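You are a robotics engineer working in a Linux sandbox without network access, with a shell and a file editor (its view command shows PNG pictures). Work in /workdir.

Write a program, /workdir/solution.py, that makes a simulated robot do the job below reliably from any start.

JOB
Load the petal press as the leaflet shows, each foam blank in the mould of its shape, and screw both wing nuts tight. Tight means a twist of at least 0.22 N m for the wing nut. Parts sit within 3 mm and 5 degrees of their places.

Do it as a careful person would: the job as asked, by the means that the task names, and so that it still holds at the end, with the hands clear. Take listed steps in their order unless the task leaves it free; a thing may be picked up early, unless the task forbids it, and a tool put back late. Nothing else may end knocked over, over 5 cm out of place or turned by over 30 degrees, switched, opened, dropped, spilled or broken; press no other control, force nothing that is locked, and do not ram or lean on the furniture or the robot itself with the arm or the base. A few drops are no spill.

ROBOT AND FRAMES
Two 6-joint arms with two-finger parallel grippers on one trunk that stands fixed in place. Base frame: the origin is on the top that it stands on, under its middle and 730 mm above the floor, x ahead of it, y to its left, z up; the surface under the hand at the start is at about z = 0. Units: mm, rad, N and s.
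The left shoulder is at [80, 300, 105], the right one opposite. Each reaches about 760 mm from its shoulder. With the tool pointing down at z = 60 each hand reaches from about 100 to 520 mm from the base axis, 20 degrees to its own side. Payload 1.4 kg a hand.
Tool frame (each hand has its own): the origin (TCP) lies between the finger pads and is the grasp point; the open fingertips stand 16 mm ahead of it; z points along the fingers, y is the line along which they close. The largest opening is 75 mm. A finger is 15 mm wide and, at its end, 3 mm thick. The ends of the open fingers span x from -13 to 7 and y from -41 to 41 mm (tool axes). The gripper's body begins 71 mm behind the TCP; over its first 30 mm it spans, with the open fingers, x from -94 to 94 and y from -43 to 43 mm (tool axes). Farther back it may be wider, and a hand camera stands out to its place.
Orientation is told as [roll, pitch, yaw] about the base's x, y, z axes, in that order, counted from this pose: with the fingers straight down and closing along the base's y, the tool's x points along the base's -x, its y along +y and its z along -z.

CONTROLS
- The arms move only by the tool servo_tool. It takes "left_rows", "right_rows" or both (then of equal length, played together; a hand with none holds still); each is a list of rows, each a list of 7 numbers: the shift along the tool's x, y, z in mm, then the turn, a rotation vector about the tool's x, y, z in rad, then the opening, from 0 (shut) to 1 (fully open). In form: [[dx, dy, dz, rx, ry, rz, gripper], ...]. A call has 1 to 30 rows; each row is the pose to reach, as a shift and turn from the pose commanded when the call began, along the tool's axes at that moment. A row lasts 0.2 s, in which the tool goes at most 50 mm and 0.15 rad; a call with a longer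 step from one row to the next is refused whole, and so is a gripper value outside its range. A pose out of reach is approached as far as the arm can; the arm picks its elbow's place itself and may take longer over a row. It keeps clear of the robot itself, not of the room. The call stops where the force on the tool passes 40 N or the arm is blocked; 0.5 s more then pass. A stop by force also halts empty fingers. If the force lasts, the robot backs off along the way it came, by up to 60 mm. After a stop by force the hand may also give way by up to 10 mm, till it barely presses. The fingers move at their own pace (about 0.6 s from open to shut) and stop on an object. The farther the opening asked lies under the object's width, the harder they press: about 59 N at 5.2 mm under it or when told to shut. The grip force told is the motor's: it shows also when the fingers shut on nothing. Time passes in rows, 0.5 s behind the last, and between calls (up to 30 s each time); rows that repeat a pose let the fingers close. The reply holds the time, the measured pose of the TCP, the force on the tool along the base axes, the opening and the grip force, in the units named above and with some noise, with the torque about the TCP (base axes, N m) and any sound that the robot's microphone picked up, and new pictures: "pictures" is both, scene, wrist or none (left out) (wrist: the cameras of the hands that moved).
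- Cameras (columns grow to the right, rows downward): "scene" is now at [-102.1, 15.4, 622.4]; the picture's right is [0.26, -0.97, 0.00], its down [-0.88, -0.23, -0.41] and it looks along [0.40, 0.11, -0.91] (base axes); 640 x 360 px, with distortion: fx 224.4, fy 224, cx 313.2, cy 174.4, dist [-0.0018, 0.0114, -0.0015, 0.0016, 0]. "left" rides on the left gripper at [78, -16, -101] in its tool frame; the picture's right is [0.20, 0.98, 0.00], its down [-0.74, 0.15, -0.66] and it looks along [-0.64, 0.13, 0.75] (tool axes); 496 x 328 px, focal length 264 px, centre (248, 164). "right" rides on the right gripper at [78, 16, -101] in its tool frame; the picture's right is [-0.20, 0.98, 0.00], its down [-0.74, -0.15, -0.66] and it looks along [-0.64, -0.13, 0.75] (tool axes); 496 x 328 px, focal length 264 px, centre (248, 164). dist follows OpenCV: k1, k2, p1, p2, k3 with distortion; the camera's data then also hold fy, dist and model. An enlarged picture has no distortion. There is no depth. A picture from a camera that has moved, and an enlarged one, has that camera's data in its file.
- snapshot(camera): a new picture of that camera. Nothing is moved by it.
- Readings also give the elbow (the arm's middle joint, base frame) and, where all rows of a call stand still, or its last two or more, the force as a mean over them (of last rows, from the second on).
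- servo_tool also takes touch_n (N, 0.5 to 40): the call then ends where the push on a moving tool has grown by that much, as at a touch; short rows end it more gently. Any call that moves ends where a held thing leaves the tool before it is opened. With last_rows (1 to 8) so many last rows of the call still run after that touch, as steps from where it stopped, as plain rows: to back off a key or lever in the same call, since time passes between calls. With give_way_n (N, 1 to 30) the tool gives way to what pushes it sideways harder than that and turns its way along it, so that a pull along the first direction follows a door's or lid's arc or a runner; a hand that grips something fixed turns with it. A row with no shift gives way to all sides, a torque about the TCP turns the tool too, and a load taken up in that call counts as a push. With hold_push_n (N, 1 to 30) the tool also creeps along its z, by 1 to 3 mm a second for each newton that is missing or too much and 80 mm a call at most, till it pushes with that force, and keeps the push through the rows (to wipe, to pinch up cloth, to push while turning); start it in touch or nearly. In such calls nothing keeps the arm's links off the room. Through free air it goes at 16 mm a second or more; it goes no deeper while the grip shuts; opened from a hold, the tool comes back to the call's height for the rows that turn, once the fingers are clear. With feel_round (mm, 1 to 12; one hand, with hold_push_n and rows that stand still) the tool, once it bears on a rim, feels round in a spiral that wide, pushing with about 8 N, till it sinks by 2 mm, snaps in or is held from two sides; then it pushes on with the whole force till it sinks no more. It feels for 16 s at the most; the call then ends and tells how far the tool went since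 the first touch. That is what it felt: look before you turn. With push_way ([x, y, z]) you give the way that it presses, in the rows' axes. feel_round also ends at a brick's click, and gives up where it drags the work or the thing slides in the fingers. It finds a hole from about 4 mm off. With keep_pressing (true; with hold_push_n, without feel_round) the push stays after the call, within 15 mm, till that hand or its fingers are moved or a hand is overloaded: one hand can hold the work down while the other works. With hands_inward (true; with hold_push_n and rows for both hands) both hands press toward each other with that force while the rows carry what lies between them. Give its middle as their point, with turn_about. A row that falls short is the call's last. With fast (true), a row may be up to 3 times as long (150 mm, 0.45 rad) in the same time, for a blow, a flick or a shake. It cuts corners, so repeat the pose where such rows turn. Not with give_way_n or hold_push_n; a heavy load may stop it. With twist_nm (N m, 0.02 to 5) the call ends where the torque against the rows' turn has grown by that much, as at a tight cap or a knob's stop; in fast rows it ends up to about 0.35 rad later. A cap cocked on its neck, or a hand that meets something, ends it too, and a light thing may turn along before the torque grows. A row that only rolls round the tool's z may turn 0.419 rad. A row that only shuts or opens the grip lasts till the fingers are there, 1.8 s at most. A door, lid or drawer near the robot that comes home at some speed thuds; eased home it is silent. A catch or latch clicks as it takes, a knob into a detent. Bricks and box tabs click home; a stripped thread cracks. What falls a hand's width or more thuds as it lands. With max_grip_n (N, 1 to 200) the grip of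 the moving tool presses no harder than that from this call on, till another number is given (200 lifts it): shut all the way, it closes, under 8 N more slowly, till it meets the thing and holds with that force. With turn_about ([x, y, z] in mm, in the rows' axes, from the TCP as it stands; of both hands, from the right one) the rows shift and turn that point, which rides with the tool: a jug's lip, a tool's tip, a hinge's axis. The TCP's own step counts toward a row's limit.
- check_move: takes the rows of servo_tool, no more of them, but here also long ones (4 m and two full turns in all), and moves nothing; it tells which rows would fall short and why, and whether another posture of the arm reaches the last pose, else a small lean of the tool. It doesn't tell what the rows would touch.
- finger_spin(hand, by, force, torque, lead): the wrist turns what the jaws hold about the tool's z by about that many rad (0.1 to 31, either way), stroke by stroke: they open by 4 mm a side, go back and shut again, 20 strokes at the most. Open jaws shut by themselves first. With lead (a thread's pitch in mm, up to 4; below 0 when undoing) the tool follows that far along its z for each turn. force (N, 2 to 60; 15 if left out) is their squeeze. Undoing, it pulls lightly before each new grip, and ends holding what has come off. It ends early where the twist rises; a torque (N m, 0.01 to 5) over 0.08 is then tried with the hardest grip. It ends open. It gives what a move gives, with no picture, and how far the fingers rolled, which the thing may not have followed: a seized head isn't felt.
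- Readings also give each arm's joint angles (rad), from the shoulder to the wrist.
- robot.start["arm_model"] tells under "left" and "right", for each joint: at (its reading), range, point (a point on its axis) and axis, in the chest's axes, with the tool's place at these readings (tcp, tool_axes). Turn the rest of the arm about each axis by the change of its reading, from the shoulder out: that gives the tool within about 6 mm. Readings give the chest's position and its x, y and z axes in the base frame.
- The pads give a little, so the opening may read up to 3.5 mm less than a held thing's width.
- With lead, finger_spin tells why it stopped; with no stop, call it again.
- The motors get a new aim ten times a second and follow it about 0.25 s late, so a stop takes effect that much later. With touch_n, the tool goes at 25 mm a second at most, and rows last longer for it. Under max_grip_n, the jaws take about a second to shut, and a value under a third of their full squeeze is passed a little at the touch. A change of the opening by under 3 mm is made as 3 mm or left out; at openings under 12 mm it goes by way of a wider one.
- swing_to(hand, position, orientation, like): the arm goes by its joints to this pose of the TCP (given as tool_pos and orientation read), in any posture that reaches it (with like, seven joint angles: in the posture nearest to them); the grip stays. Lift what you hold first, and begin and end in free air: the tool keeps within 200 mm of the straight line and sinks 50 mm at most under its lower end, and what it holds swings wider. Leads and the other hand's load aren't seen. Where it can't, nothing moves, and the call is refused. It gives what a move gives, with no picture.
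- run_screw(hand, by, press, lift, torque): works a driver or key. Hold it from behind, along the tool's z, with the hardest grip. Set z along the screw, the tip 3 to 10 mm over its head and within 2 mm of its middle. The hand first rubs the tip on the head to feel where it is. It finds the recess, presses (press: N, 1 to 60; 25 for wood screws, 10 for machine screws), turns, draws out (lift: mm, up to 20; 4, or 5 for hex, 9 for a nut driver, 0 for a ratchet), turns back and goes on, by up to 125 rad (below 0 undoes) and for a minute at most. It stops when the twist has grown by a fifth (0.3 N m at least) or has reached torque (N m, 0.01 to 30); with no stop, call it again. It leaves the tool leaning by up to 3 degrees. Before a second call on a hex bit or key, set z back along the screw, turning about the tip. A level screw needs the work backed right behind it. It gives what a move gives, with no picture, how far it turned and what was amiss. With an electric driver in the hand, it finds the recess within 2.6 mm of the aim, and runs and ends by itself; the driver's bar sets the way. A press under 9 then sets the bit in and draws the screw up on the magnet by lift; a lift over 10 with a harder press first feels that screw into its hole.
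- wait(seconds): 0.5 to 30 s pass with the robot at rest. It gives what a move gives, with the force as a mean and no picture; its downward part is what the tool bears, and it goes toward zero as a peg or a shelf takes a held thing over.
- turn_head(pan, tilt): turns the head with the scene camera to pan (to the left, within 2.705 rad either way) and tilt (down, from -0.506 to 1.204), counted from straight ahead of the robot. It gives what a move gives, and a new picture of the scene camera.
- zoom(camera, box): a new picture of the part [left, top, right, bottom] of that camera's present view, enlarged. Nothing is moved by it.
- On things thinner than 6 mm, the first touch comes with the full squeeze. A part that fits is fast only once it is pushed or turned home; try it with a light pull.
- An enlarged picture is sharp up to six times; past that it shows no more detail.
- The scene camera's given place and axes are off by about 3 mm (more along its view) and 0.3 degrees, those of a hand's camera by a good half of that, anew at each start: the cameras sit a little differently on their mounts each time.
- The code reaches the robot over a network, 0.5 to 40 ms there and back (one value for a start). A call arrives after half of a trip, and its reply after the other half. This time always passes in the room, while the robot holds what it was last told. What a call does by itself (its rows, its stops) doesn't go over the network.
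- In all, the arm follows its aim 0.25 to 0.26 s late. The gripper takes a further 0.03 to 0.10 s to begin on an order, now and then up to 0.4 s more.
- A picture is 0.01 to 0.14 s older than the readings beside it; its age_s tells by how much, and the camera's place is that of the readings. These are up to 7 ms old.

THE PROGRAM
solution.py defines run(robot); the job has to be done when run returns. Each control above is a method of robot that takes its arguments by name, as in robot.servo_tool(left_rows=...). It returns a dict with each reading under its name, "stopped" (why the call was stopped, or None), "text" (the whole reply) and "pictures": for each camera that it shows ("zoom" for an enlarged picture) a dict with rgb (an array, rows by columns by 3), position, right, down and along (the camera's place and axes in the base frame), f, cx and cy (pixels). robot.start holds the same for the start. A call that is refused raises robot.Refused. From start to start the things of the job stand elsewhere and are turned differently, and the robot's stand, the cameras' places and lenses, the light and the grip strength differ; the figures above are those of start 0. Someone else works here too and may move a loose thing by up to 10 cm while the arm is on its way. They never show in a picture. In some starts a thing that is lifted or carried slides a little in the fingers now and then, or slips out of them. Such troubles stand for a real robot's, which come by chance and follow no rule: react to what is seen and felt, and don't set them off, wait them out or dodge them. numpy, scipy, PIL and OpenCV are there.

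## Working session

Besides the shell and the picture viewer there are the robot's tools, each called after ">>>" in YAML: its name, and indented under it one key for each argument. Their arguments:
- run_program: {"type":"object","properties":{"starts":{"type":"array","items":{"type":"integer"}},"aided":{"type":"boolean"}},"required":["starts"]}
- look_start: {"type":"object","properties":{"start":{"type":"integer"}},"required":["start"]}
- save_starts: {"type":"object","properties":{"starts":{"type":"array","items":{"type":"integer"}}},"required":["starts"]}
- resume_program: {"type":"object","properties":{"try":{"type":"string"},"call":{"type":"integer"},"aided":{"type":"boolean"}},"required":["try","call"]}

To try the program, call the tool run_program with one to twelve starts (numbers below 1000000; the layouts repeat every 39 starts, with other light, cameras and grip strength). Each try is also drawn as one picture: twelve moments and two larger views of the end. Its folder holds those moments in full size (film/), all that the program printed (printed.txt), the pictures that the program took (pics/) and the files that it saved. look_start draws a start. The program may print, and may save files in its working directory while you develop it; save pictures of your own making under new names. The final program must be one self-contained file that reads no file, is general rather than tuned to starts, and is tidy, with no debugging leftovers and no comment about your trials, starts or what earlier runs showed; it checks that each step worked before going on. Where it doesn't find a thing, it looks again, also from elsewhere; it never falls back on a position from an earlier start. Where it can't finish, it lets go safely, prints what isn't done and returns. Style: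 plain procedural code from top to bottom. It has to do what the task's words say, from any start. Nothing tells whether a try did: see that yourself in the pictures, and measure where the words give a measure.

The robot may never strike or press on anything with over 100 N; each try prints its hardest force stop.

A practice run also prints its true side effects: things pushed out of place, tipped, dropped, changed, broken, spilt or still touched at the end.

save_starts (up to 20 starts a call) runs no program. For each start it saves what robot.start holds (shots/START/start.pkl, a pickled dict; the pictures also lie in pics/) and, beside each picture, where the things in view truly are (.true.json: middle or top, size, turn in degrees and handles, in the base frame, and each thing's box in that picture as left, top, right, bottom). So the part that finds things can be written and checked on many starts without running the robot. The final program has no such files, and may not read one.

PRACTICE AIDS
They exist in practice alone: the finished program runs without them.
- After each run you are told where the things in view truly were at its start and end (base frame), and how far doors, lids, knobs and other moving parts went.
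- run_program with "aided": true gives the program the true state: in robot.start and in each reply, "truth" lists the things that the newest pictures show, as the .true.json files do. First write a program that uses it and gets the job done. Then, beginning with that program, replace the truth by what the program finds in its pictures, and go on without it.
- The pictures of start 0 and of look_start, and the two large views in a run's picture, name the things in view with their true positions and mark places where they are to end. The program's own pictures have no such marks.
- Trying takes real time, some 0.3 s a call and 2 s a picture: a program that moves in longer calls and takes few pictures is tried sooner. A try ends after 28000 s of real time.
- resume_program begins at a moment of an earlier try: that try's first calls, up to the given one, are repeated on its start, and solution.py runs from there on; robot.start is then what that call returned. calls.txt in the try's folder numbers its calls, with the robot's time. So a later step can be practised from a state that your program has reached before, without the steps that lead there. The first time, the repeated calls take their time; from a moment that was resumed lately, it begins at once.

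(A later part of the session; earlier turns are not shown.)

```bash
cd /workdir && sed -n 1000,1530p solution.py
```

```text
# ---------------------------------------------------------------- surveying the table

CELL = 2.0  # mm to a pixel of the map, a picture of the table as from straight above
GRID = np.stack(np.meshgrid(np.arange(-90, 660, CELL), np.arange(-630, 780, CELL), [15.0]), axis=-1)[:, :, 0]
COLOURS = {  # log red and log blue over green, and log brightness, against the table's grey; then how far they vary
    "table": ((0, 0, -0.1), (0.06, 0.06, 0.35)), "wood": ((0.2, -0.37, -0.2), (0.08, 0.12, 0.4)),
    "base": ((-0.06, 0.07, -0.9), (0.12, 0.12, 0.25)), "washer": ((0.05, -0.07, -0.7), (0.11, 0.14, 0.3)),
    "nut": ((0.22, -1.0, -0.9), (0.12, 0.25, 0.8)), "nut, lit": ((0.15, -0.9, -0.2), (0.1, 0.22, 0.35)),
    "nut, glinting": ((-0.01, -0.55, 0.17), (0.075, 0.22, 0.2)), "blue": ((-0.57, 0.46, -0.55), (0.2, 0.15, 0.5)),
    "orange": ((0.46, -0.85, -0.5), (0.11, 0.25, 0.5)), "teal": ((-0.86, 0.02, -0.45), (0.3, 0.12, 0.5)),
    "leaf": ((-1.2, -0.75, -1.0), (0.4, 0.25, 0.5)), "lily": ((-0.02, 0.02, 0.35), (0.08, 0.08, 0.27)),
    "tulip": ((2.2, 0.56, -1.1), (0.7, 0.5, 0.5))}
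RESTING = {"base": (0, spread(40, 40, 0.2, 0.05, 0.05, 3)), "plate": (4, spread(40, 40, 3, 4, 2.5, 3)),
           "blank": (10, spread(40, 40, 4, 4, 3, 5)), "washer": (10, spread(40, 40, 4, 2, 2, 1)),
           "nut": (3, spread(40, 40, 3, 5, 5, 8))}  # the height at which things lie, and the doubt about a new find
SWUNG_IN = np.array([0.6, 0.45, 0.85, 0.3, 0, 0])  # the right arm reaching inward, to show the table behind it


def covered(view, bodies):
    """The pixels of a picture that these shapes cover, each given with its pose in the base frame."""
    mask, back = np.zeros(view.size[::-1], np.uint8), inv(eye_pose(view))
    for body, T in bodies:
        for points in (apply(back @ T, part.corners) for part in body.solids):
            if points[:, 2].max() > 20:
                pixels = project(view, np.maximum(points, (-9e9, -9e9, 20)))
                cv2.fillConvexPoly(mask, cv2.convexHull(pixels.astype(np.int32)), 1)
    return mask


def colour_of(name):
    return "wood" if name == "bar" else name.split()[0]


def tones(rgb):
    logs = np.log(rgb + 4)
    return np.stack([logs[..., 0] - logs[..., 1], logs[..., 2] - logs[..., 1], logs.mean(axis=-1)], axis=-1)


def likeness(rgb, grey, colour):
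    """How well each pixel matches a colour, from 0 to 1, in a picture with these tones for the table's grey.
    A channel at full scale is taken to be as much brighter as the colour wants it."""
    distances = []
    for middle, scatter in (COLOURS[key] for key in COLOURS if key.startswith(colour)):
        mix = np.exp([middle[0] + grey[0], 0, middle[1] + grey[1]])
        whole = np.where(rgb > 247, mix * (rgb / mix).max(axis=-1, keepdims=True), rgb)
        distances.append(norm((np.maximum(tones(whole) - grey, (-1.3, -1.0, -1.3)) - middle) / scatter))
    return np.exp(-np.min(distances, axis=0) ** 2 / 2).astype(np.float32)


def table_map(views):
    """The map of these pictures in tones against the table's grey, which is the commonest pale colour."""
    colours, seen = np.zeros(GRID.shape, np.float32), np.zeros(GRID.shape[:2], bool)
    for view in views:
        bodies = [(MAST_FOOT, pose())]
        for hand in HANDS:
            opening = round(S.arms[hand].opening)
            bodies += [(finger_shape(opening), tool_pose(hand))] if hand == view.camera else [
                (hand_shape(hand, opening), tool_pose(hand)), (arm_shape(hand, S.arms[hand].q), pose())]
        points = apply(inv(eye_pose(view)), GRID)
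        pixels = project(view, points)
        shown = in_picture(view, pixels, 1) & (points[..., 2] > 0) & (sample(covered(view, bodies), pixels) == 0)
        fresh = shown & ~seen
        colours[fresh] = sample(blurred(view, 0.6), pixels)[fresh]
        seen |= fresh
    shades = tones(colours)
    some = shades[seen & (norm(GRID[..., :2] - (250, 100)) < 480)]
    some = some[::1 + len(some) // 1500]
    alike = norm((some[:, None] - some) / (0.05, 0.05, 0.25)) < 1
    grey = np.median(some[alike[(alike.sum(axis=1) * np.exp(-(norm(some[:, :2]) / 0.35) ** 2)).argmax()]], axis=0)
    return SimpleNamespace(rgb=colours, shades=shades - grey, seen=seen, grey=grey)


def at_points(image, points):
    """The values of a map at these points of the base frame."""
    return sample(image.astype(np.float32), (points[..., :2] - GRID[0, 0, :2]) / CELL + 0.5)


def footprint(name, yaw, margin=0.0):
    """A thing's outline on the map, filled and grown by a margin."""
    body = SHAPES[name].solids[0]
    span = np.arange(-(size := int(norm(body.corners[:, :2]).max() / CELL) + 10), size + 1) * CELL
    points = np.stack(np.meshgrid(span, span, [1.0]), axis=-1).reshape(-1, 3)
    sides = body.planes[np.abs(body.planes[:, 2]) < 0.5]
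    inside = (apply(turn(z=-yaw), points) @ sides[:, :3].T + sides[:, 3]).max(axis=1) < margin
    return inside.reshape(len(span), -1).astype(np.float32)


def mean_under(image, mask):
    return cv2.filter2D(image, -1, mask / mask.sum(), borderType=cv2.BORDER_CONSTANT)


def candidates(chart, name, least):
    """Poses on the map with a patch of a thing's colour and outline, each with its score, the best first.
    The bar has the colour of the boards and is told by its two holes."""
    kind, seen = kind_of(name), chart.seen.astype(np.float32)
    like, wood, table = (likeness(chart.rgb, chart.grey, each) * seen for each in (colour_of(name), "wood", "table"))
    ground = np.maximum(wood, table)
    light = cv2.GaussianBlur(chart.shades[..., 2], (0, 0), 0.8)
    around = np.min([at_points(light, GRID[..., :2] + step) for step in oval(9, 9, corners=8)], axis=0)
    holes = cv2.dilate(np.clip((around - light) / 0.5, 0, 1), np.ones((4, 4)))
    inner, outer = (8, 17) if kind == "nut" else (0, 3)
    yaws, scores = np.arange(0, 180, 180 if kind in ("nut", "washer") else 6) * DEG, []
    for yaw in yaws:
        inside, ring = footprint(name, yaw, inner), footprint(name, yaw, outer + 7) - footprint(name, yaw, outer)
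        shown = mean_under(seen, inside)
        score = mean_under(like, inside) / (shown + 0.01)
        if name == "bar":
            score *= np.minimum(*(at_points(holes, GRID + side * STUD_X * turn(z=yaw)[:3, 0]) for side in (-1, 1)))
        else:
            score -= mean_under(like, ring)
        if kind in ("nut", "washer"):
            score *= (2.3 if kind == "nut" else 1.4) * np.minimum(1, 1.5 * mean_under(ground, ring))
        scores.append(score * (shown > 0.7) * S.table)
    best, found = np.max(scores, axis=0), []
    while len(found) < 6 and best.max() > least:
        cell = np.unravel_index(best.argmax(), best.shape)
        found.append((pose(GRID[cell], (0, 0, yaws[np.argmax([score[cell] for score in scores])])), best[cell]))
        best[norm(GRID - GRID[cell]) < max(0.8 * SHAPES[name].radius, 20)] = 0
    return found


def has_veins(view, T):
    """Whether the plate whose top is at T bears a cover's fine white lines."""
    face = np.stack(np.meshgrid(np.arange(-45, 46), np.arange(-20, 21), [0]), axis=-1)[:, :, 0]
    points = apply(inv(eye_pose(view)) @ T, face)
    colours = sample(blurred(view, 0.5), project(view, points))
    ground = np.median(colours, axis=(0, 1))
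    lines = cv2.morphologyEx(colours[..., ground.argmin()] / ground.max(), cv2.MORPH_TOPHAT, np.ones((9, 9)))
    return np.percentile(lines, 96) > 0.24


def nut_pose(view, chart, T):
    """The pose in which a nut best covers the brass in the picture near T."""
    body, back = SHAPES["nut 1"], inv(eye_pose(view))
    brass = likeness(blurred(view, 0.7), chart.grey, "nut") > 0.3
    brass &= covered(view, [(shape([prism(oval(27, 27), 0, 17)]), T)]) > 0
    best = (0, T)
    for yaw, (tilt, roll) in product(np.arange(0, 360, 12) * DEG, ((0, 0), (90, 0), (90, 19), (90, -19), (123, 0))):
        rest = turn(z=yaw) @ turn(y=tilt * DEG) @ turn(z=roll * DEG)
        N = shift(*T[:2, 3], T[2, 3] - apply(rest, body.corners)[:, 2].min()) @ rest
        if brass.any() and (mask := covered(view, [(body, N)])).any():
            off = (np.argwhere(brass).mean(axis=0) - np.argwhere(mask).mean(axis=0))[::-1] / view.f * (back @ N)[2, 3]
            slant = (back[:2, :2] - np.outer((back @ N)[:2, 3], back[2, :2]) / (back @ N)[2, 3])
            N = shift(*np.linalg.solve(slant, off)) @ N
            mask = covered(view, [(body, N)]) > 0
            best = max(best, ((mask & brass).sum() / (mask | brass).sum(), N), key=lambda option: option[0])
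    return best[1]


def has_fallen(name, T):
    """Whether a thing that lay on a pedestal is off it at T."""
    return name in S.pedestals and norm((T - S.pedestals[name][1])[:3, 3]) > 14


def resting_pose(view, name, T):
    """Where a thing lies that the map shows at T: the line of sight is followed down to what bears it."""
    eye = eye_pose(view)[:3, 3]
    line = eye + (T[:3, 3] - eye) * np.linspace(0.3, 1.2, 500)[:, None]
    floor = RESTING[kind_of(name)][0]
    if has_fallen(name, T):
        floor = np.nan_to_num(at_points(S.ground, line[None])[0], nan=BOARD_H / 2)
    borne = line[:, 2] < floor + 4
    for other in (each for each, thing in S.things.items() if each == "base" or thing.holder == "base"):
        borne |= outside(shape(SHAPES[other].solids[:1]), apply(inv(thing_pose(other)) @ shift(z=-4), line)) < 0
    return pose(line[borne.argmax()] - (0, 0, 4), (0, 0, heading(T)))


def is_known(camera, name, T):
    """Whether the line of sight to this pose of a thing goes through the middle of another one of its kind."""
    def middle(each, B):
        return apply(inv(eye_pose(S.lenses[camera])) @ B, SHAPES[each].corners.mean(axis=0))

    line = middle(name, T) / norm(middle(name, T))
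    others = [each for each in S.things if each != name and kind_of(each) == kind_of(name) != "blank"]
    return any(norm(np.cross(line, middle(each, thing_pose(each)))) < 15 for each in others)


def recognise(chart, camera, name, least=0.45):
    """Tries the map's candidates for a thing in a close picture each, until its model fits."""
    kind = kind_of(name)
    for T, score in candidates(chart, name, least):
        view = None if is_known(camera, name, T) else zoom(camera, apply(T, 1.4 * SHAPES[name].points * (1, 1, 0.8)))
        if view is None or name.endswith(("mould", "cover")) and has_veins(view, T) != name.endswith("cover"):
            continue
        T = nut_pose(view, chart, resting_pose(view, name, T)) if kind == "nut" else resting_pose(view, name, T)
        set_thing(name, T, RESTING[kind][1])
        spotted = (inv(eye_pose(view)) @ T)[:3, 3]
        insist(lambda x: (inv(eye_pose(view, x)) @ thing_pose(name, x))[:3, 3] - spotted, (3, 3, 40), name, camera)
        if observe(view, name, np.clip(1.15 - score, 0.45, 0.65)) and not is_known(camera, name, thing_pose(name)):
            return True
        del S.things[name]
    return False


def head_map():
    """The map as the head camera sees it, from nine enlarged pictures."""
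    size = S.lenses["scene"].size
    boxes = [[int(v) for v in np.r_[size * corner, size * corner + 0.36 * size]]
             for corner in product((0, 0.32, 0.64), repeat=2)]
    return table_map([as_view("scene", S.robot.zoom(camera="scene", box=part)["pictures"]["zoom"]) for part in boxes])


def head_maps():
    """Maps by the head, with the arms in different places; each with its camera."""
    for hand in HANDS:
        park(hand)
    yield head_map(), "scene"
    for hand, side in zip(HANDS, (1, -1)):
        travel(hand, SWUNG_IN * (-side, 1, 1, 1, 1, 1))
        yield head_map(), "scene"


def hand_maps():
    """Maps by the hands, each of one part of the table and with its camera."""
    for (x, y), (hand, side) in product(((200, 430), (400, 150), (430, 480), (160, 70)), zip(HANDS, (1, -1))):
        for q in viewpoints(hand, np.array([x, y * side, 0.0]), 330)[:1]:
            travel(hand, q, hold=3)
            yield table_map([snapshot(hand)]), hand


def find(*names, hands_first=False):
    """Finds these things anew, looking from more and more places, and then at fainter patches.
    False if one stays missing."""
    for name in names:
        S.things.pop(name, None)
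    sources = (hand_maps, head_maps) if hands_first else (head_maps, hand_maps)
    for least, maps in product((0.45, 0.25), sources) if names else ():
        for chart, camera in maps():
            for name in names:
                if name not in S.things:
                    recognise(chart, camera, name, least)
            if all(name in S.things for name in names):
                return True
    return not names


def note_leaflet(chart):
    """Takes from a map where the leaflet leans: the arms keep clear of it, and its drawings aren't taken for things."""
    slope = norm(np.stack(np.gradient(chart.shades[..., 2]), axis=-1))
    printed = np.float32(np.minimum(slope / 0.06, 1) * (norm(chart.shades[..., :2]) < 0.25) * chart.seen)
    strip = cv2.blur(printed, (20, 210))
    score = (np.roll(strip, -10, axis=1) - np.roll(strip, 10, axis=1)) * (np.abs(GRID[..., 0] - 535) < 75)
    foot = GRID[np.unravel_index(score.argmax(), score.shape)] * (1, 1, 0)
    S.fixtures.append((LEAFLET, pose(foot)))
    beside = outside(LEAFLET, (GRID - foot).reshape(-1, 3)).reshape(score.shape) > 15
    S.table = beside & (np.abs(GRID[..., 0] - 280) < 320)


def note_ground(chart):
    """Takes from a map where the table (0) and the boards (their height) are bare."""
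    wood, table = (likeness(chart.rgb, chart.grey, colour) > 0.25 for colour in ("wood", "table"))
    S.ground = np.where(chart.seen & (wood | table), wood * BOARD_H, np.nan)
    for name in S.things:
        near = outside(SHAPES[name], apply(inv(thing_pose(name)), GRID.reshape(-1, 3))) < 6
        S.ground[near.reshape(S.ground.shape)] = np.nan


def note_pedestals():
    """The flat things of the kit lie level on pedestals when they are first found."""
    for name in [each for each in S.things if kind_of(each) in FLAT and each not in S.pedestals]:
        insist(lambda x: thing_pose(name, x)[2, [0, 1, 3]] - (0, 0, PEDESTAL_H), (DEG, DEG, 0.5), name)
        outline = 0.6 * SHAPES[name].solids[0].corners[:, :2]
        S.pedestals[name] = (shape([prism(outline, -PEDESTAL_H, 0, 6)]), thing_pose(name))


# ---------------------------------------------------------------- looking with the hands

def close_up(hand, name):
    """An enlarged picture of a small thing from a hand's camera; None for a larger thing."""
    if kind_of(name) in ("nut", "washer"):
        return zoom(hand, apply(thing_pose(name), 2.2 * SHAPES[name].points - (0, 0, 15)))
    return None


def viewpoints(hand, target, distance):
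    """The postures in which a hand's camera has the target in front of it, clear of the fingers."""
    world, found = obstacles(hand), []
    outward = np.arctan2(*(target - ARM_FOOT[hand])[1::-1])
    ahead = apply(MOUNT[hand], np.array([0, -0.22, 0.975]) * distance)
    for roll, lean, side in product((0, -40, 40, -80, 80), (0, -30, -15, 15, 30, 45), (0, -20, 20)):
        T = (pose(target, (0, 0, outward)) @ turn(y=-lean * DEG) @ turn(x=side * DEG) @ turn(z=roll * DEG)
             @ DOWN @ pose(-ahead))
        q = joints_for(hand, T)
        steep = (target - apply(T, MOUNT[hand][:3, 3]))[2] < -0.6 * distance
        if steep and joint_room(q) > 4 * DEG and clearance(hand, q, world) > 28:
            found.append(q)
    return found


def calibrate(name, hand, count=4):
    """Learns an arm's errors by looking at a thing from postures that differ as much as they can."""
    centre = apply(thing_pose(name), SHAPES[name].points.mean(axis=0) * 0.6)
    postures = [q for distance in (230, 290) for q in viewpoints(hand, centre, distance)]
    used, seen = [], 0
    while postures and seen < count and len(used) < 2 * count:
        if used:
            postures.sort(key=lambda q: min(norm((q - u) * (2, 2, 2, 1, 2, 1)) for u in used))
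        else:
            postures.sort(key=lambda q: abs(q[5]) + abs(q[4]) + abs(q[1:4].sum() - 2.8), reverse=True)
        used.append(postures.pop())
        travel(hand, used[-1], hold=3)
        view = snapshot(hand)
        if len(used) <= 2:
            observe(view, "fingers")
        seen += bool(observe(view, name, 0.62))
    if not seen:
        del S.things[name]
        raise Setback(f"the {hand} hand doesn't see the {name}")


# ---------------------------------------------------------------- choosing grasps

def tool_on(along, depth, lean):
    """The tool with its fingertips at (along, 0, depth), its camera toward +x and leaning down by so many degrees."""
    tips = shift(along, 0, depth + 6 * abs(np.sin(lean * DEG)))
    return tips @ turn(y=lean * DEG) @ turn(x=np.pi) @ shift(z=-FINGERTIP)


@lru_cache(maxsize=None)
def grasps(kind):
    """The tool's poses on a thing, each with its cost. They close across its y, or on the ends of a nut's hub."""
    if kind == "plate":
        return [(tool_on(x, 1.5, lean), abs(x - 40) / 25 + abs(lean) / 15)
                for x, lean in product(range(-70, 71, 10), (0, 12, -12, 24, -24, 35))]
    if kind == "nut":
        by_wings = [(shift(z=15.5) @ turn(y=lean * DEG) @ turn(x=np.pi) @ shift(z=7.5 - FINGERTIP), abs(lean) / 20)
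                    for lean in (0, 12, -12, 24, -24, 35, -35)]
        by_hub = [(shift(z=6.5) @ turn(z=side * lean * DEG) @ turn(y=(tilt - 90) * DEG) @ turn(z=side * np.pi / 2)
                   @ shift(z=0.5 - FINGERTIP), max((lean - 8) / 10, (8 - lean) / 6) + abs(tilt) / 4)
                  for lean, tilt, side in product((8, -2, 20, 32, -12), (0, 10, -10), (1, -1))]
        return by_wings + by_hub
    return [(tool_on(0, -3 - 6 * abs(np.sin(lean * DEG)) * (kind == "washer"), lean), abs(lean) / 10)
            for lean in (0, 8, -8, 12, 16, -16, 19, 22, -22, 28, 35, -35)]


def holds(hand, name, grasp):
    """Whether the fingers have stopped at the width that this grasp should give."""
    if on_ends(grasp):
        return abs(S.arms[hand].opening - HUB_H) < 2.2
    least = {"plate": 0.85, "blank": 0.6, "washer": 0.85, "nut": 0.94}[kind_of(name)]
    return least * grip_width(name) < S.arms[hand].opening < grip_width(name) + 4


def same_poses(name, T):
    """The poses in which a thing looks as it does at T."""
    count = 12 if kind_of(name) == "washer" else 2
    return [T @ turn(z=2 * np.pi * k / count) for k in range(count)]


def strain(hand, poses, opening, world, leeway=0.0):
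    """How poorly the tool fits at these poses: 0 with room to spare, infinite if not at all."""
    spare, clear, body = np.inf, np.inf, hand_shape(hand, opening)
    for T in poses:
        spare = min(spare, joint_room(joints_for(hand, T)) / DEG + leeway)
        heights = apply(T, body.corners)[:, 2] + np.where(body.corners[:, 2] > -50, 12, -BOARD_H)
        clear = min(clear, heights.min() + leeway)
        if spare < 1.5 or clear < 3:
            return np.inf
    clear = min(clear, *(room(body, T, world) + leeway for T in poses))
    mishaps = sum(4 / (1 + norm(between(poses[0], T) / spread(15, 15, 15, 8, 8, 8)) ** 2)
                  for each, T in S.mishaps if each == hand)
    return np.inf if clear < 2.5 else 10 * np.exp(-(spare - 1.5) / 2.5) + 10 * np.exp(-(clear - 2.5) / 2.5) + mishaps


def perches(T, tips):
    """Whether fingertips at these points would come down on a board beside a thing that has got to the bare table."""
    under, *beside = at_points(S.ground, np.vstack([T[:3, 3], tips])[None])[0]
    return any(height > under + BOARD_H / 2 for height in beside)


def hindrance(name, T, grasp):
    """What is against a grasp on a flat thing that has fallen to the table: leaning fingertips get too little of
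    its edge, they may land on a board, and they may have missed it there before."""
    if not has_fallen(name, T) or T[2, 3] > PEDESTAL_H + 6:
        return 0
    reach, lean = open_width(name) / 2 + 2, np.arccos(np.clip(-grasp[2, 2], -1, 1)) / DEG
    tips = apply(T @ grasp, list(product((-6, 7), (-reach, reach), [FINGERTIP])))
    return 1.5 * max(lean - 12, 0) + 28 * perches(T, tips) + 14 * sum(norm((T - miss)[:2, 3]) < 8 for miss in S.misses)


def easiest(hand, name, T, grasp, rises, world, leeway=0.0):
    """The least strain of a grasp on a thing at T and at these heights above, and the same pose that gives it."""
    lifts = [shift(z=max(rise, 5.5 * (kind_of(name) in FLAT))) for rise in rises]  # fingertips may stand on the table
    options = [(strain(hand, [lift @ same @ grasp for lift in lifts], open_width(name, grasp), world, leeway)
                + hindrance(name, same, grasp), same) for same in same_poses(name, T)]
    return min(options, key=lambda option: option[0])


def present_way(name):
    """The way in which a thing is held, at the cost of the grasp that is most like it."""
    grasp = inv(held_pose(name))
    cost = min(grasps(kind_of(name)), key=lambda option: norm(between(grasp, option[0]) * (1, 1, 1, 60, 60, 60)))[1]
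    return SimpleNamespace(hand=S.things[name].holder, grasp=grasp, cost=cost)


def ways_at(name, poses, rises, only=None):
    """The hands and grasps that can hold a thing at one of these poses, cheapest first."""
    found, world = [], obstacles(ignored=name)
    options = [(only.hand, (only.grasp, only.cost))] if only else product(HANDS, grasps(kind_of(name)))
    for hand, (grasp, cost) in options:
        effort, same = min((easiest(hand, name, T, grasp, rises, world, 1.5 * bool(only)) for T in poses),
                           key=lambda option: option[0])
        found.append(SimpleNamespace(hand=hand, grasp=grasp, pose=same, cost=cost + effort))
    return sorted([way for way in found if np.isfinite(way.cost)], key=lambda way: way.cost)


def best_way(name, T, ways, world):
    """Of these ways, the cheapest one that can also hold the thing at T: its whole cost, the way and the same pose."""
    best = (np.inf, None, None)
    for way in ways:
        if way.cost < best[0]:
            effort, same = easiest(way.hand, name, T, way.grasp, (0, 20), world)
            best = min(best, (way.cost + effort, way, same), key=lambda option: option[0])
    return best


def free_places(name, world):
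    """Poses at which a thing can be laid down between the arms, each with its price, cheapest first."""
    spread_out = SHAPES[name].points[::3] * (1.1, 1.25, 0)
    found, random = [(S.pedestals[name][1], 0)] if name in S.pedestals else [], np.random.default_rng(0)
    for x, y, yaw in random.uniform((80, -220, 0), (340, 260, 2 * np.pi), (900, 3)):
        T = pose((x, y, 0), (0, 0, yaw))
        heights = at_points(S.ground, apply(T, spread_out)[None])
        if np.isnan(heights).mean() > 0.15:
            continue
        uneven = np.nanmax(heights) - np.nanmin(heights) > 1
        T = shift(z=np.nanmax(heights)) @ T
        clear = room(SHAPES[name], T, world)
        if clear > 10 and (kind_of(name) == "plate" or not uneven):
            found.append((T, 3 * uneven + 10 * np.isnan(heights).mean() + (30 - clear) / 8 + max(170 - x, 0) / 30))
    return sorted(found, key=lambda place: place[1])


def best_relay(name, takes, ways, world):
    """Where one of the takes can lay a thing down so that one of the ways can take it up:
    the whole cost, that take and the pose."""
    best, takes = (np.inf, None, None), [way for way in takes if not on_ends(way.grasp)]
    for count, (T, price) in enumerate(free_places(name, world) if takes else ()):
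        if best[0] < takes[0].cost + ways[0].cost + 1.5 + count / 15:
            break
        onward = best_way(name, T, ways[:30], world)[0]
        if price + onward + takes[0].cost < best[0]:
            cost, way, same = best_way(name, T, takes[:30], world)
            best = min(best, (price + onward + cost, way, same), key=lambda option: option[0])
    return best


def best_meeting(name, giver, ways, world):
    """The pose in the air at which the other hand can best take a thing over: the cost, its grasp and that pose."""
    taker, best, random = other_hand(giver.hand), (np.inf, None, None), np.random.default_rng(0)
    for way in sorted(ways, key=lambda each: each.cost + 10 * (each.hand != taker))[:4]:
        for x, y, z, yaw, lean in random.uniform((220, -120, 170, -np.pi, -1.3), (400, 120, 280, np.pi, 1.3), (500, 5)):
            tool = pose((x, y, z), (0, 0, yaw)) @ turn(y=lean) @ DOWN
            for T in same_poses(name, tool @ inv(way.grasp)):
                held = T @ giver.grasp
                cost = way.cost + abs(lean) + z / 100
                cost += strain(giver.hand, [held, held @ shift(z=-50)], open_width(name), world)
                if cost < best[0]:
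                    around = world + [placed(*part) for part in limbs(giver.hand, joints_for(giver.hand, held), 20)]
                    cost += strain(taker, [shift(z=rise) @ tool for rise in (0, 24, 60)], open_width(name), around)
                    best = min(best, (cost, way.grasp, T), key=lambda option: option[0])
    return best


# ---------------------------------------------------------------- taking and putting

GRIP_FORCE = {"plate": 200, "blank": 4, "washer": 15, "nut": 30}
SHOVE = 42  # how far a thing is pushed at a time


def turn_anchor(name, D):
    """Renames a thing's axes by a turn D that leaves its shape the same."""
    F = np.eye(len(S.x))
    F[np.ix_(S.slot[name], S.slot[name])] = block_diag(D[:3, :3].T, D[:3, :3].T)
    S.things[name].anchor = S.things[name].anchor @ D
    S.x, S.P = F @ S.x, F @ S.P @ F.T


def approach(hand, T, height, *asides):
    """Goes above a tool pose, or as near to that as the arm gets, shifted by one of the asides to have it in view."""
    world = obstacles(hand)
    for rise, aside in product((height, 0.6 * height, 0.3 * height), (*asides, (0, 0, 0))):
        q = leaning_joints(hand, shift(z=rise) @ T @ pose(aside), 25)
        if q is not None and clearance(hand, q, world) > 6:
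            return travel(hand, q)
    return travel(hand, np.clip(joints_for(hand, shift(z=0.5 * height) @ T), JOINT_LOW, JOINT_HIGH))


def rise(hand, height, step=15):
    q = leaning_joints(hand, shift(z=height) @ tool_pose(hand), 20)
    straight(hand, shift(z=height) @ tool_pose(hand) if q is None else tool_at(hand, q), step)


def sight(hand, name):
    """Measures a thing where it lies. If it isn't there, it is forgotten, unless this picture shows where it is."""
    seen = observe(close_up(hand, name) or snapshot(hand), name, 0.45 if kind_of(name) in ("nut", "washer") else 0.55)
    if seen is False and not carried(other_hand(hand)):
        del S.things[name]
        recognise(table_map([snapshot(hand)]), hand, name)
        raise Setback(f"the {name} isn't where it was")


def look_at_load(hand, name):
    """Measures how a thing sits in the fingers, where it may have slid."""
    for doubt in (spread(0.4, 0.1, 0.4, 0.3, 0.7, 0.3), stray(name) / 3):
        loosen(name, doubt)
        if observe(close_up(hand, name) or snapshot(hand), name, 0.45):
            return True
    return False


def levelled(T):
    """The pose of a thing that lies flat, with a slight tilt taken for an error of measurement."""
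    return pose(T[:3, 3], (0, 0, heading(T))) if T[2, 2] > np.cos(7 * DEG) else T


def give_up_grasp(hand, name, grasp):
    S.mishaps.append((hand, thing_pose(name) @ grasp))
    S.misses.append(thing_pose(name))
    set_grip(hand, open_width(name, grasp), 3, max_grip_n=200)
    rise(hand, 40)
    loosen(name, spread(5, 5, 2, 3, 3, 8))
    raise Setback(f"the fingers have missed the {name}")


def take(hand, name, grasp):
    """Measures a thing where it lies or where the other hand holds it out, grips it and gets it free."""
    arm, giver, T = S.arms[hand], S.things[name].holder, thing_pose(name)
    turn_anchor(name, inv(T) @ easiest(hand, name, T, grasp, (0, 20), obstacles(hand, name))[1])
    arm.grip = open_width(name, grasp) / FULL_OPENING
```

```bash
cd /workdir && sed -n 1530,1830p solution.py
```

```text
    arm.grip = open_width(name, grasp) / FULL_OPENING
    approach(hand, thing_pose(name) @ grasp, 70, (25, 0, 0))
    sight(hand, name)
    if np.isinf(easiest(hand, name, thing_pose(name), grasp, (0,), obstacles(hand, name), 1.5)[0]):
        raise Setback(f"the {name} needs another grasp")
    fallen = has_fallen(name, thing_pose(name))
    for height, step in ((24, 25), (3 + 3 * fallen, 9)):
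        straight(hand, shift(z=height) @ thing_pose(name) @ grasp, step)
        sight(hand, name)
    goal = thing_pose(name) @ grasp
    if fallen:  # the lower corners of leaning fingertips go to its middle
        goal = levelled(thing_pose(name)) @ shift(x=np.clip(15 * grasp[2, 0], -4, 4)) @ grasp
    for lift in (4.5,) if fallen else (0, 2.5):  # fingertips that rub on what bears the thing hold the arm back
        miss = align(hand, shift(z=lift) @ goal, (0, 0, FINGERTIP), spread(1.3, 1.3, 1.2, 2 - fallen, 2, 2), 5)
        if miss < 1.7:
            break
    if fallen:
        sink(hand, tool_pose(hand)[2, 3] - goal[2, 3] + 2)
    if miss > 6 or fallen and tool_pose(hand)[2, 3] > goal[2, 3] + 5.5:
        give_up_grasp(hand, name, grasp)
    if name in BLANKS:  # the light grip that foam needs would stall where the fingertips rub
        set_grip(hand, 0.87 * grip_width(name))
    set_grip(hand, 0, 3, max_grip_n=GRIP_FORCE[kind_of(name)])
    if not holds(hand, name, grasp):
        give_up_grasp(hand, name, grasp)
    attach(name, hand)
    arm.holding = arm.opening
    loosen(name, spread(1.5, 3, 1.5, 2, 2, 3))
    if kind_of(name) == "nut":
        loosen(name, spread(0, 0, 0, 7, 3, 3))
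    else:
        insist(lambda x: (held_pose(name, x) @ grasp)[1, [3, 0, 2]], (0.4, DEG, 1.5 * DEG), name)
    if giver in HANDS:
        set_grip(giver, S.arms[giver].opening + 16, 3, max_grip_n=200)
        straight(giver, tool_pose(giver) @ shift(z=-50), 10)
        park(giver)
    else:
        rise(hand, 25, 8)
    look_at_load(hand, name)


def hand_over(name, ways):
    """Holds a thing out to the other hand, which takes it in one of these ways."""
    giver = present_way(name)
    cost, grasp, T = best_meeting(name, giver, ways, obstacles(ignored=name))
    if np.isinf(cost):
        raise Setback(f"the {name} can't be handed over")
    travel(giver.hand, joints_for(giver.hand, T @ giver.grasp))
    look_at_load(giver.hand, name)
    take(other_hand(giver.hand), name, grasp)


def release(hand, name, holder=None):
    """Opens the fingers; the thing may shift as it comes to rest."""
    attach(name, holder)
    set_grip(hand, open_width(name), 3, max_grip_n=200)
    loosen(name, spread(2, 2, 2, 4, 2, 3))


def put_down(hand, name, T):
    approach(hand, T @ inv(held_pose(name)), 35)
    look_at_load(hand, name)
    straight(hand, shift(z=4) @ T @ inv(held_pose(name)), 10)
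    straight(hand, shift(z=-2) @ T @ inv(held_pose(name)), 3, learn=False)
    release(hand, name)
    rise(hand, 45)
    sight(hand, name)


def set_aside(hand):
    """Lays down what a hand is holding at the first free place in reach: level if it can, else as it hangs."""
    name = carried(hand)
    if name:
        world, way, hanging = obstacles(ignored=name), present_way(name), DOWN @ held_pose(name)
        hanging[:3, 3] = 0, 0, hanging[2, 3] + max(FINGERTIP, *-apply(hanging, SHAPES[name].corners)[:, 2])
        rests = [hanging] if on_ends(way.grasp) else [pose(), hanging]
        places = (best_way(name, T @ rest, [way], world) for rest in rests for T, _ in free_places(name, world))
        place = next((same for cost, _, same in places if np.isfinite(cost)), None)
        if place is not None:
            put_down(hand, name, place)


def pushed(name, touch, step):
    """Where a thing ends when a fingertip that sticks to it at this point takes a step."""
    T, points = thing_pose(name), SHAPES[name].points
    gyration = points.var(axis=0).sum() / 2
    for k in range(6):
        middle = apply(T, points.mean(axis=0))
        lever = (touch + step * k / 6 - middle) * (1, 1, 0)
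        slide = (gyration * step + (lever @ step) * lever) / (gyration + lever @ lever) / 6
        T = pose(middle + slide, np.cross(lever, slide) / gyration) @ pose(-middle) @ T
    return T


def awkwardness(name, T, world):
    """How hard a thing is to take at T, and how far that is from where the arms work best."""
    ways = ways_at(name, [T], (0, 20))
    crowded = max(3 - room(SHAPES[name], T, world), 0)
    points = apply(T, SHAPES[name].points)
    stubbed = np.mean(at_points(S.ground, points[None]) > points[:, 2].min() + 4)
    remote = norm(T[:2, 3] - (250, np.clip(T[1, 3], -250, 250)))
    return min([40] + [way.cost for way in ways]) + remote / 10 + crowded + 30 * stubbed


def best_shove(name):
    """The hand that can best push a thing to a better place with its shut fingers, and their poses; or None.
    A push that has been tried at the same spot before counts as worse."""
    T, points, world, around = thing_pose(name), SHAPES[name].points, obstacles(ignored=name), obstacles()
    best, plan, flat = awkwardness(name, T, world) + 3, None, kind_of(name) in FLAT
    asides = (0, -0.6, 0.6) if kind_of(name) in ("plate", "blank") else (0,)
    for way, aside in product(np.arange(0, 360, 22.5) * DEG, asides):
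        line = pose(apply(T, points.mean(axis=0)) * (1, 1, 0), (0, 0, way))
        ahead, across, up = apply(inv(line) @ T, points).T
        lane = np.abs(across - aside * across.max()) < 10
        height = 0.65 * up[lane].min() + 0.35 * up[lane].max() - 1.5 - flat
        touch = apply(line, (ahead[lane].min(), aside * across.max(), height))
        if perches(T, touch + np.outer((-14, 0, SHOVE), line[:3, 0])):
            continue
        left, tried = None, sum(norm(touch + SHOVE * line[:3, 0] - end) < 15 for end in S.shoves)
        for hand, lean, side, roll in product(HANDS, (0, 15, 30, 45, -20), (0, 25, -25), (0, 45, -45, 90, -90)):
            cost = (abs(lean) + abs(side)) / 20 + 10 * tried
            tool = (pose(touch, (0, 0, np.arctan2(*(touch - ARM_FOOT[hand])[1::-1]))) @ turn(y=-lean * DEG)
                    @ turn(x=side * DEG) @ turn(z=roll * DEG) @ DOWN @ shift(z=-FINGERTIP))
            poses = [pose(length * line[:3, 0] + (0, 0, rise + 5 * flat * abs(tool[2, 0]))) @ tool
                     for length, rise in ((-14, 20), (-14, 0), (SHOVE, 0))]
            if cost + (left or 0) < best:
                cost += strain(hand, poses[:2], 0, around, 1.5) / 2 + strain(hand, poses[2:], 0, world, 1.5) / 2
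                if left is None and np.isfinite(cost):
                    left = awkwardness(name, pushed(name, touch, SHOVE * line[:3, 0]), world)
                if cost + (left or 0) < best:
                    best, plan = cost + left, (hand, poses)
    return plan


def shove(name, hand, poses):
    """Pushes a thing along the table and finds it again. The poses go with the thing as it is seen from nearby."""
    S.arms[hand].grip, planned = 0.0, thing_pose(name)
    approach(hand, poses[0], 15)
    sight(hand, name)
    S.shoves.append(apply(poses[-1], (0, 0, FINGERTIP)))
    for T in poses:
        straight(hand, pose((thing_pose(name) - planned)[:3, 3]) @ T, 7, learn=False)
    rise(hand, 35)
    if not find(name):
        raise Setback(f"the {name} isn't to be found")


def fetch(name, seats, rises):
    """Takes a thing up so that it can be held at one of the seats, if need be after laying it down elsewhere or
    handing it over. Gives the hand and that seat."""
    ways = ways_at(name, seats, rises)
    for _ in range(8 if ways else 0):
        world, held = obstacles(ignored=name), S.things[name].holder in HANDS
        if held:
            takes = [present_way(name)]
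            way = next(iter(ways_at(name, seats, rises, takes[0])), None)
            cost = way.cost if way else np.inf
        else:
            cost, way, _ = best_way(name, thing_pose(name), ways, world)
            takes = ways_at(name, [thing_pose(name)], (0, 20))
        detour, first, place = best_relay(name, takes if cost > 9 + ways[0].cost else [], ways, world)
        push = None if held or takes and takes[0].cost < 26 else best_shove(name)
        if push:
            shove(name, *push)
        elif not takes:
            break
        elif not held:
            if np.isinf(min(cost, detour)):
                way = min(takes, key=lambda each: each.cost + 6 * (each.hand == ways[0].hand))
            elif detour + 5 < cost:
                way = first
            take(way.hand, name, way.grasp)
        elif np.isinf(min(cost, detour)):
            hand_over(name, ways)
        elif detour + 5 < cost:
            put_down(first.hand, name, place)
        else:
            return way.hand, way.pose
    raise Setback(f"the {name} is out of reach")


# ---------------------------------------------------------------- loading the press

def in_press(name):
    """A thing's pose in the frame of the press's base."""
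    return inv(thing_pose("base")) @ thing_pose(name)


def look_at_press(hand, name, *others):
    """Measures the held thing and the press together. A plate hides much from the hand, so the head looks too."""
    loosen(name, spread(0.3, 0.1, 0.3, 0.2, 0.5, 0.2))
    view, close = snapshot(hand), close_up(hand, name)
    if not observe(close or view, name) and not look_at_load(hand, name):
        raise Setback(f"the {name} doesn't show in the fingers")
    seen = [observe(view, each) for each in ("base", *others)]
    if False in seen and True not in seen:
        find_press(hand)
        raise Setback("the press isn't where it was")
    if kind_of(name) == "plate":
        close = zoom("scene", apply(thing_pose(name), SHAPES[name].points * (1.1, 1.5, -3)))
        observe(close, name, 0.65)
    observe(close, "base", 0.65)


def check_press():
    """Parks the arms and looks with the head for the press: where it was, and then farther and farther round."""
    for hand in HANDS:
        park(hand)
    for doubt, least in ((0, 0.7), (15, 0.7), (30, 0.65), (30, 0.6), (30, 0.55)):
        loosen("base", spread(doubt, doubt, 0, 0, 0, doubt / 5))
        around = SHAPES["base"].points * (1.2 + doubt / 30, 1.4 + doubt / 15, 1)
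        if observe(zoom("scene", apply(thing_pose("base"), around)), "base", least):
            return


def find_press(hand):
    """Looks for the press round where it was, with this hand's camera and then with the head's."""
    loosen("base", spread(30, 30, 0, 0, 0, 5))
    if not observe(snapshot(hand), "base"):
        rise(hand, 30)
        check_press()


def hold_over(hand, name, target, seat, drop, reach):
    """Brings a held thing to where sinking by drop will bring it to its seat on the target.
    reach is how far from the thing's middle its fit matters."""
    tolerance = spread(0.5, 0.5, 2 if drop else 1.2, 1.5, 1.5, min(0.5 / reach / DEG, 8))
    for _ in range(4):
        point = held_pose(name)[:3, 3]
        goal = pose((0, 0, drop) - sinking_drift(hand, point, drop)) @ thing_pose(target) @ seat @ inv(held_pose(name))
        align(hand, goal, point, tolerance)
        look_at_press(hand, name, *{target} - {"base"})
        off = between(thing_pose(target) @ seat, thing_pose(name))
        off[:3] += (thing_pose(target) @ seat)[:3, :3].T @ sinking_drift(hand, point, off[2] if drop else 0)
        if norm(off[:2]) + reach * abs(off[5]) < 0.85 and off[2] > -1.2:
            break


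def bring_to_press(hand, name, seat):
    """Carries a thing to a little above the studs, beside its seat where it would hide them."""
    top = shift(z=STUD_TOP - seat[2, 3]) @ seat
    aside = np.array([0, -3 * MOUNT[hand][1, 3], 0]) * (kind_of(name) == "plate")
    approach(hand, shift(z=4) @ thing_pose("base") @ top @ inv(held_pose(name)), 18, aside, -1.3 * aside)
    look_at_press(hand, name)
    return top


def slide_on(hand, name, seat):
    """Threads a held thing on the studs and lowers it to its seat, given in the base's frame.
    After two misses it is aimed a little nearer or farther, as the camera is least sure along its line of sight."""
    above, plate = bring_to_press(hand, name, seat), kind_of(name) == "plate"
    line = (above - inv(thing_pose("base")) @ tool_pose(hand) @ MOUNT[hand])[:3, 3] * (1, 1, 0)
    for offset in (0, 0, 1, -1, 2, -2):
        top = pose(offset * (0.7 if plate else 1.5) * line / norm(line)) @ above
        straight(hand, shift(z=10) @ thing_pose("base") @ top @ inv(held_pose(name)), 20, hold=0)
        straight(hand, shift(z=5) @ thing_pose("base") @ top @ inv(held_pose(name)))
        hold_over(hand, name, "base", top, 5, STUD_X if plate else 1)
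        sink(hand, in_press(name)[2, 3] - STUD_TOP + (10 if plate else 8))
        loosen(name, spread(1, 0.2, 1, 0.5, 3, 0.3))
        loosen("base", spread(0.3, 0.3, 0, 0, 0, 0.2))
        look_at_press(hand, name)
        if apply(in_press(name), np.array([(-STUD_X, 0, 0), (STUD_X, 0, 0)]) * plate)[:, 2].max() < STUD_TOP - 3:
            break
    else:
        rise(hand, 30)
        check_press()
        raise Setback(f"the {name} won't go on the studs")
    goal = thing_pose("base") @ seat @ inv(held_pose(name))
    if in_press(name)[2, 3] > seat[2, 3] + 12:
        straight(hand, shift(z=6) @ goal, 10, learn=False)
    straight(hand, shift(z=-1.5) @ goal, 4, learn=False)
    release(hand, name, "base")
    loosen("base", spread(2, 2, 0, 0, 0, 1))


def lay_in(hand, name, mould, seat):
    """Lets a held blank down into the mould's hollow, with the fingertips kept out of it."""
    bring_to_press(hand, name, seat)
    over = turn(z=np.pi * (np.cos(heading(inv(in_press(mould)) @ seat)) < 0)) @ shift(z=PLATE_H)
    approach(hand, thing_pose(mould) @ over @ inv(held_pose(name)), 30)
    look_at_press(hand, name, mould)
    tips = apply(inv(held_pose(name)), [(-5, 0, FINGERTIP), (6, 0, FINGERTIP)])[:, 2].min()
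    over = over @ shift(z=1.8 - min(tips, 0))
    straight(hand, shift(z=2) @ thing_pose(mould) @ over @ inv(held_pose(name)), 8)
    hold_over(hand, name, mould, over, 0, 0.6 * BLANKS[name][0])
    release(hand, name, "base")
    if S.arms[hand].opening < open_width(name) - 4:  # the fingers are caught in the hollow
        set_grip(hand, grip_width(name) - 4, 3)
        rise(hand, 8, 4)
        set_grip(hand, open_width(name), 3)


def tones_at(view, image, name, points):
    """The tones of a picture at these points of the base frame, and which of them no other thing hides."""
    points = apply(inv(eye_pose(view)), points)
    shown = in_picture(view, project(view, points))
    for body, T in blockers_for(view, name):
        shown &= ~hidden(body, inv(T)[:3, 3], apply(inv(T), points), 1.5)
    return tones(sample(image, project(view, points))), shown
```

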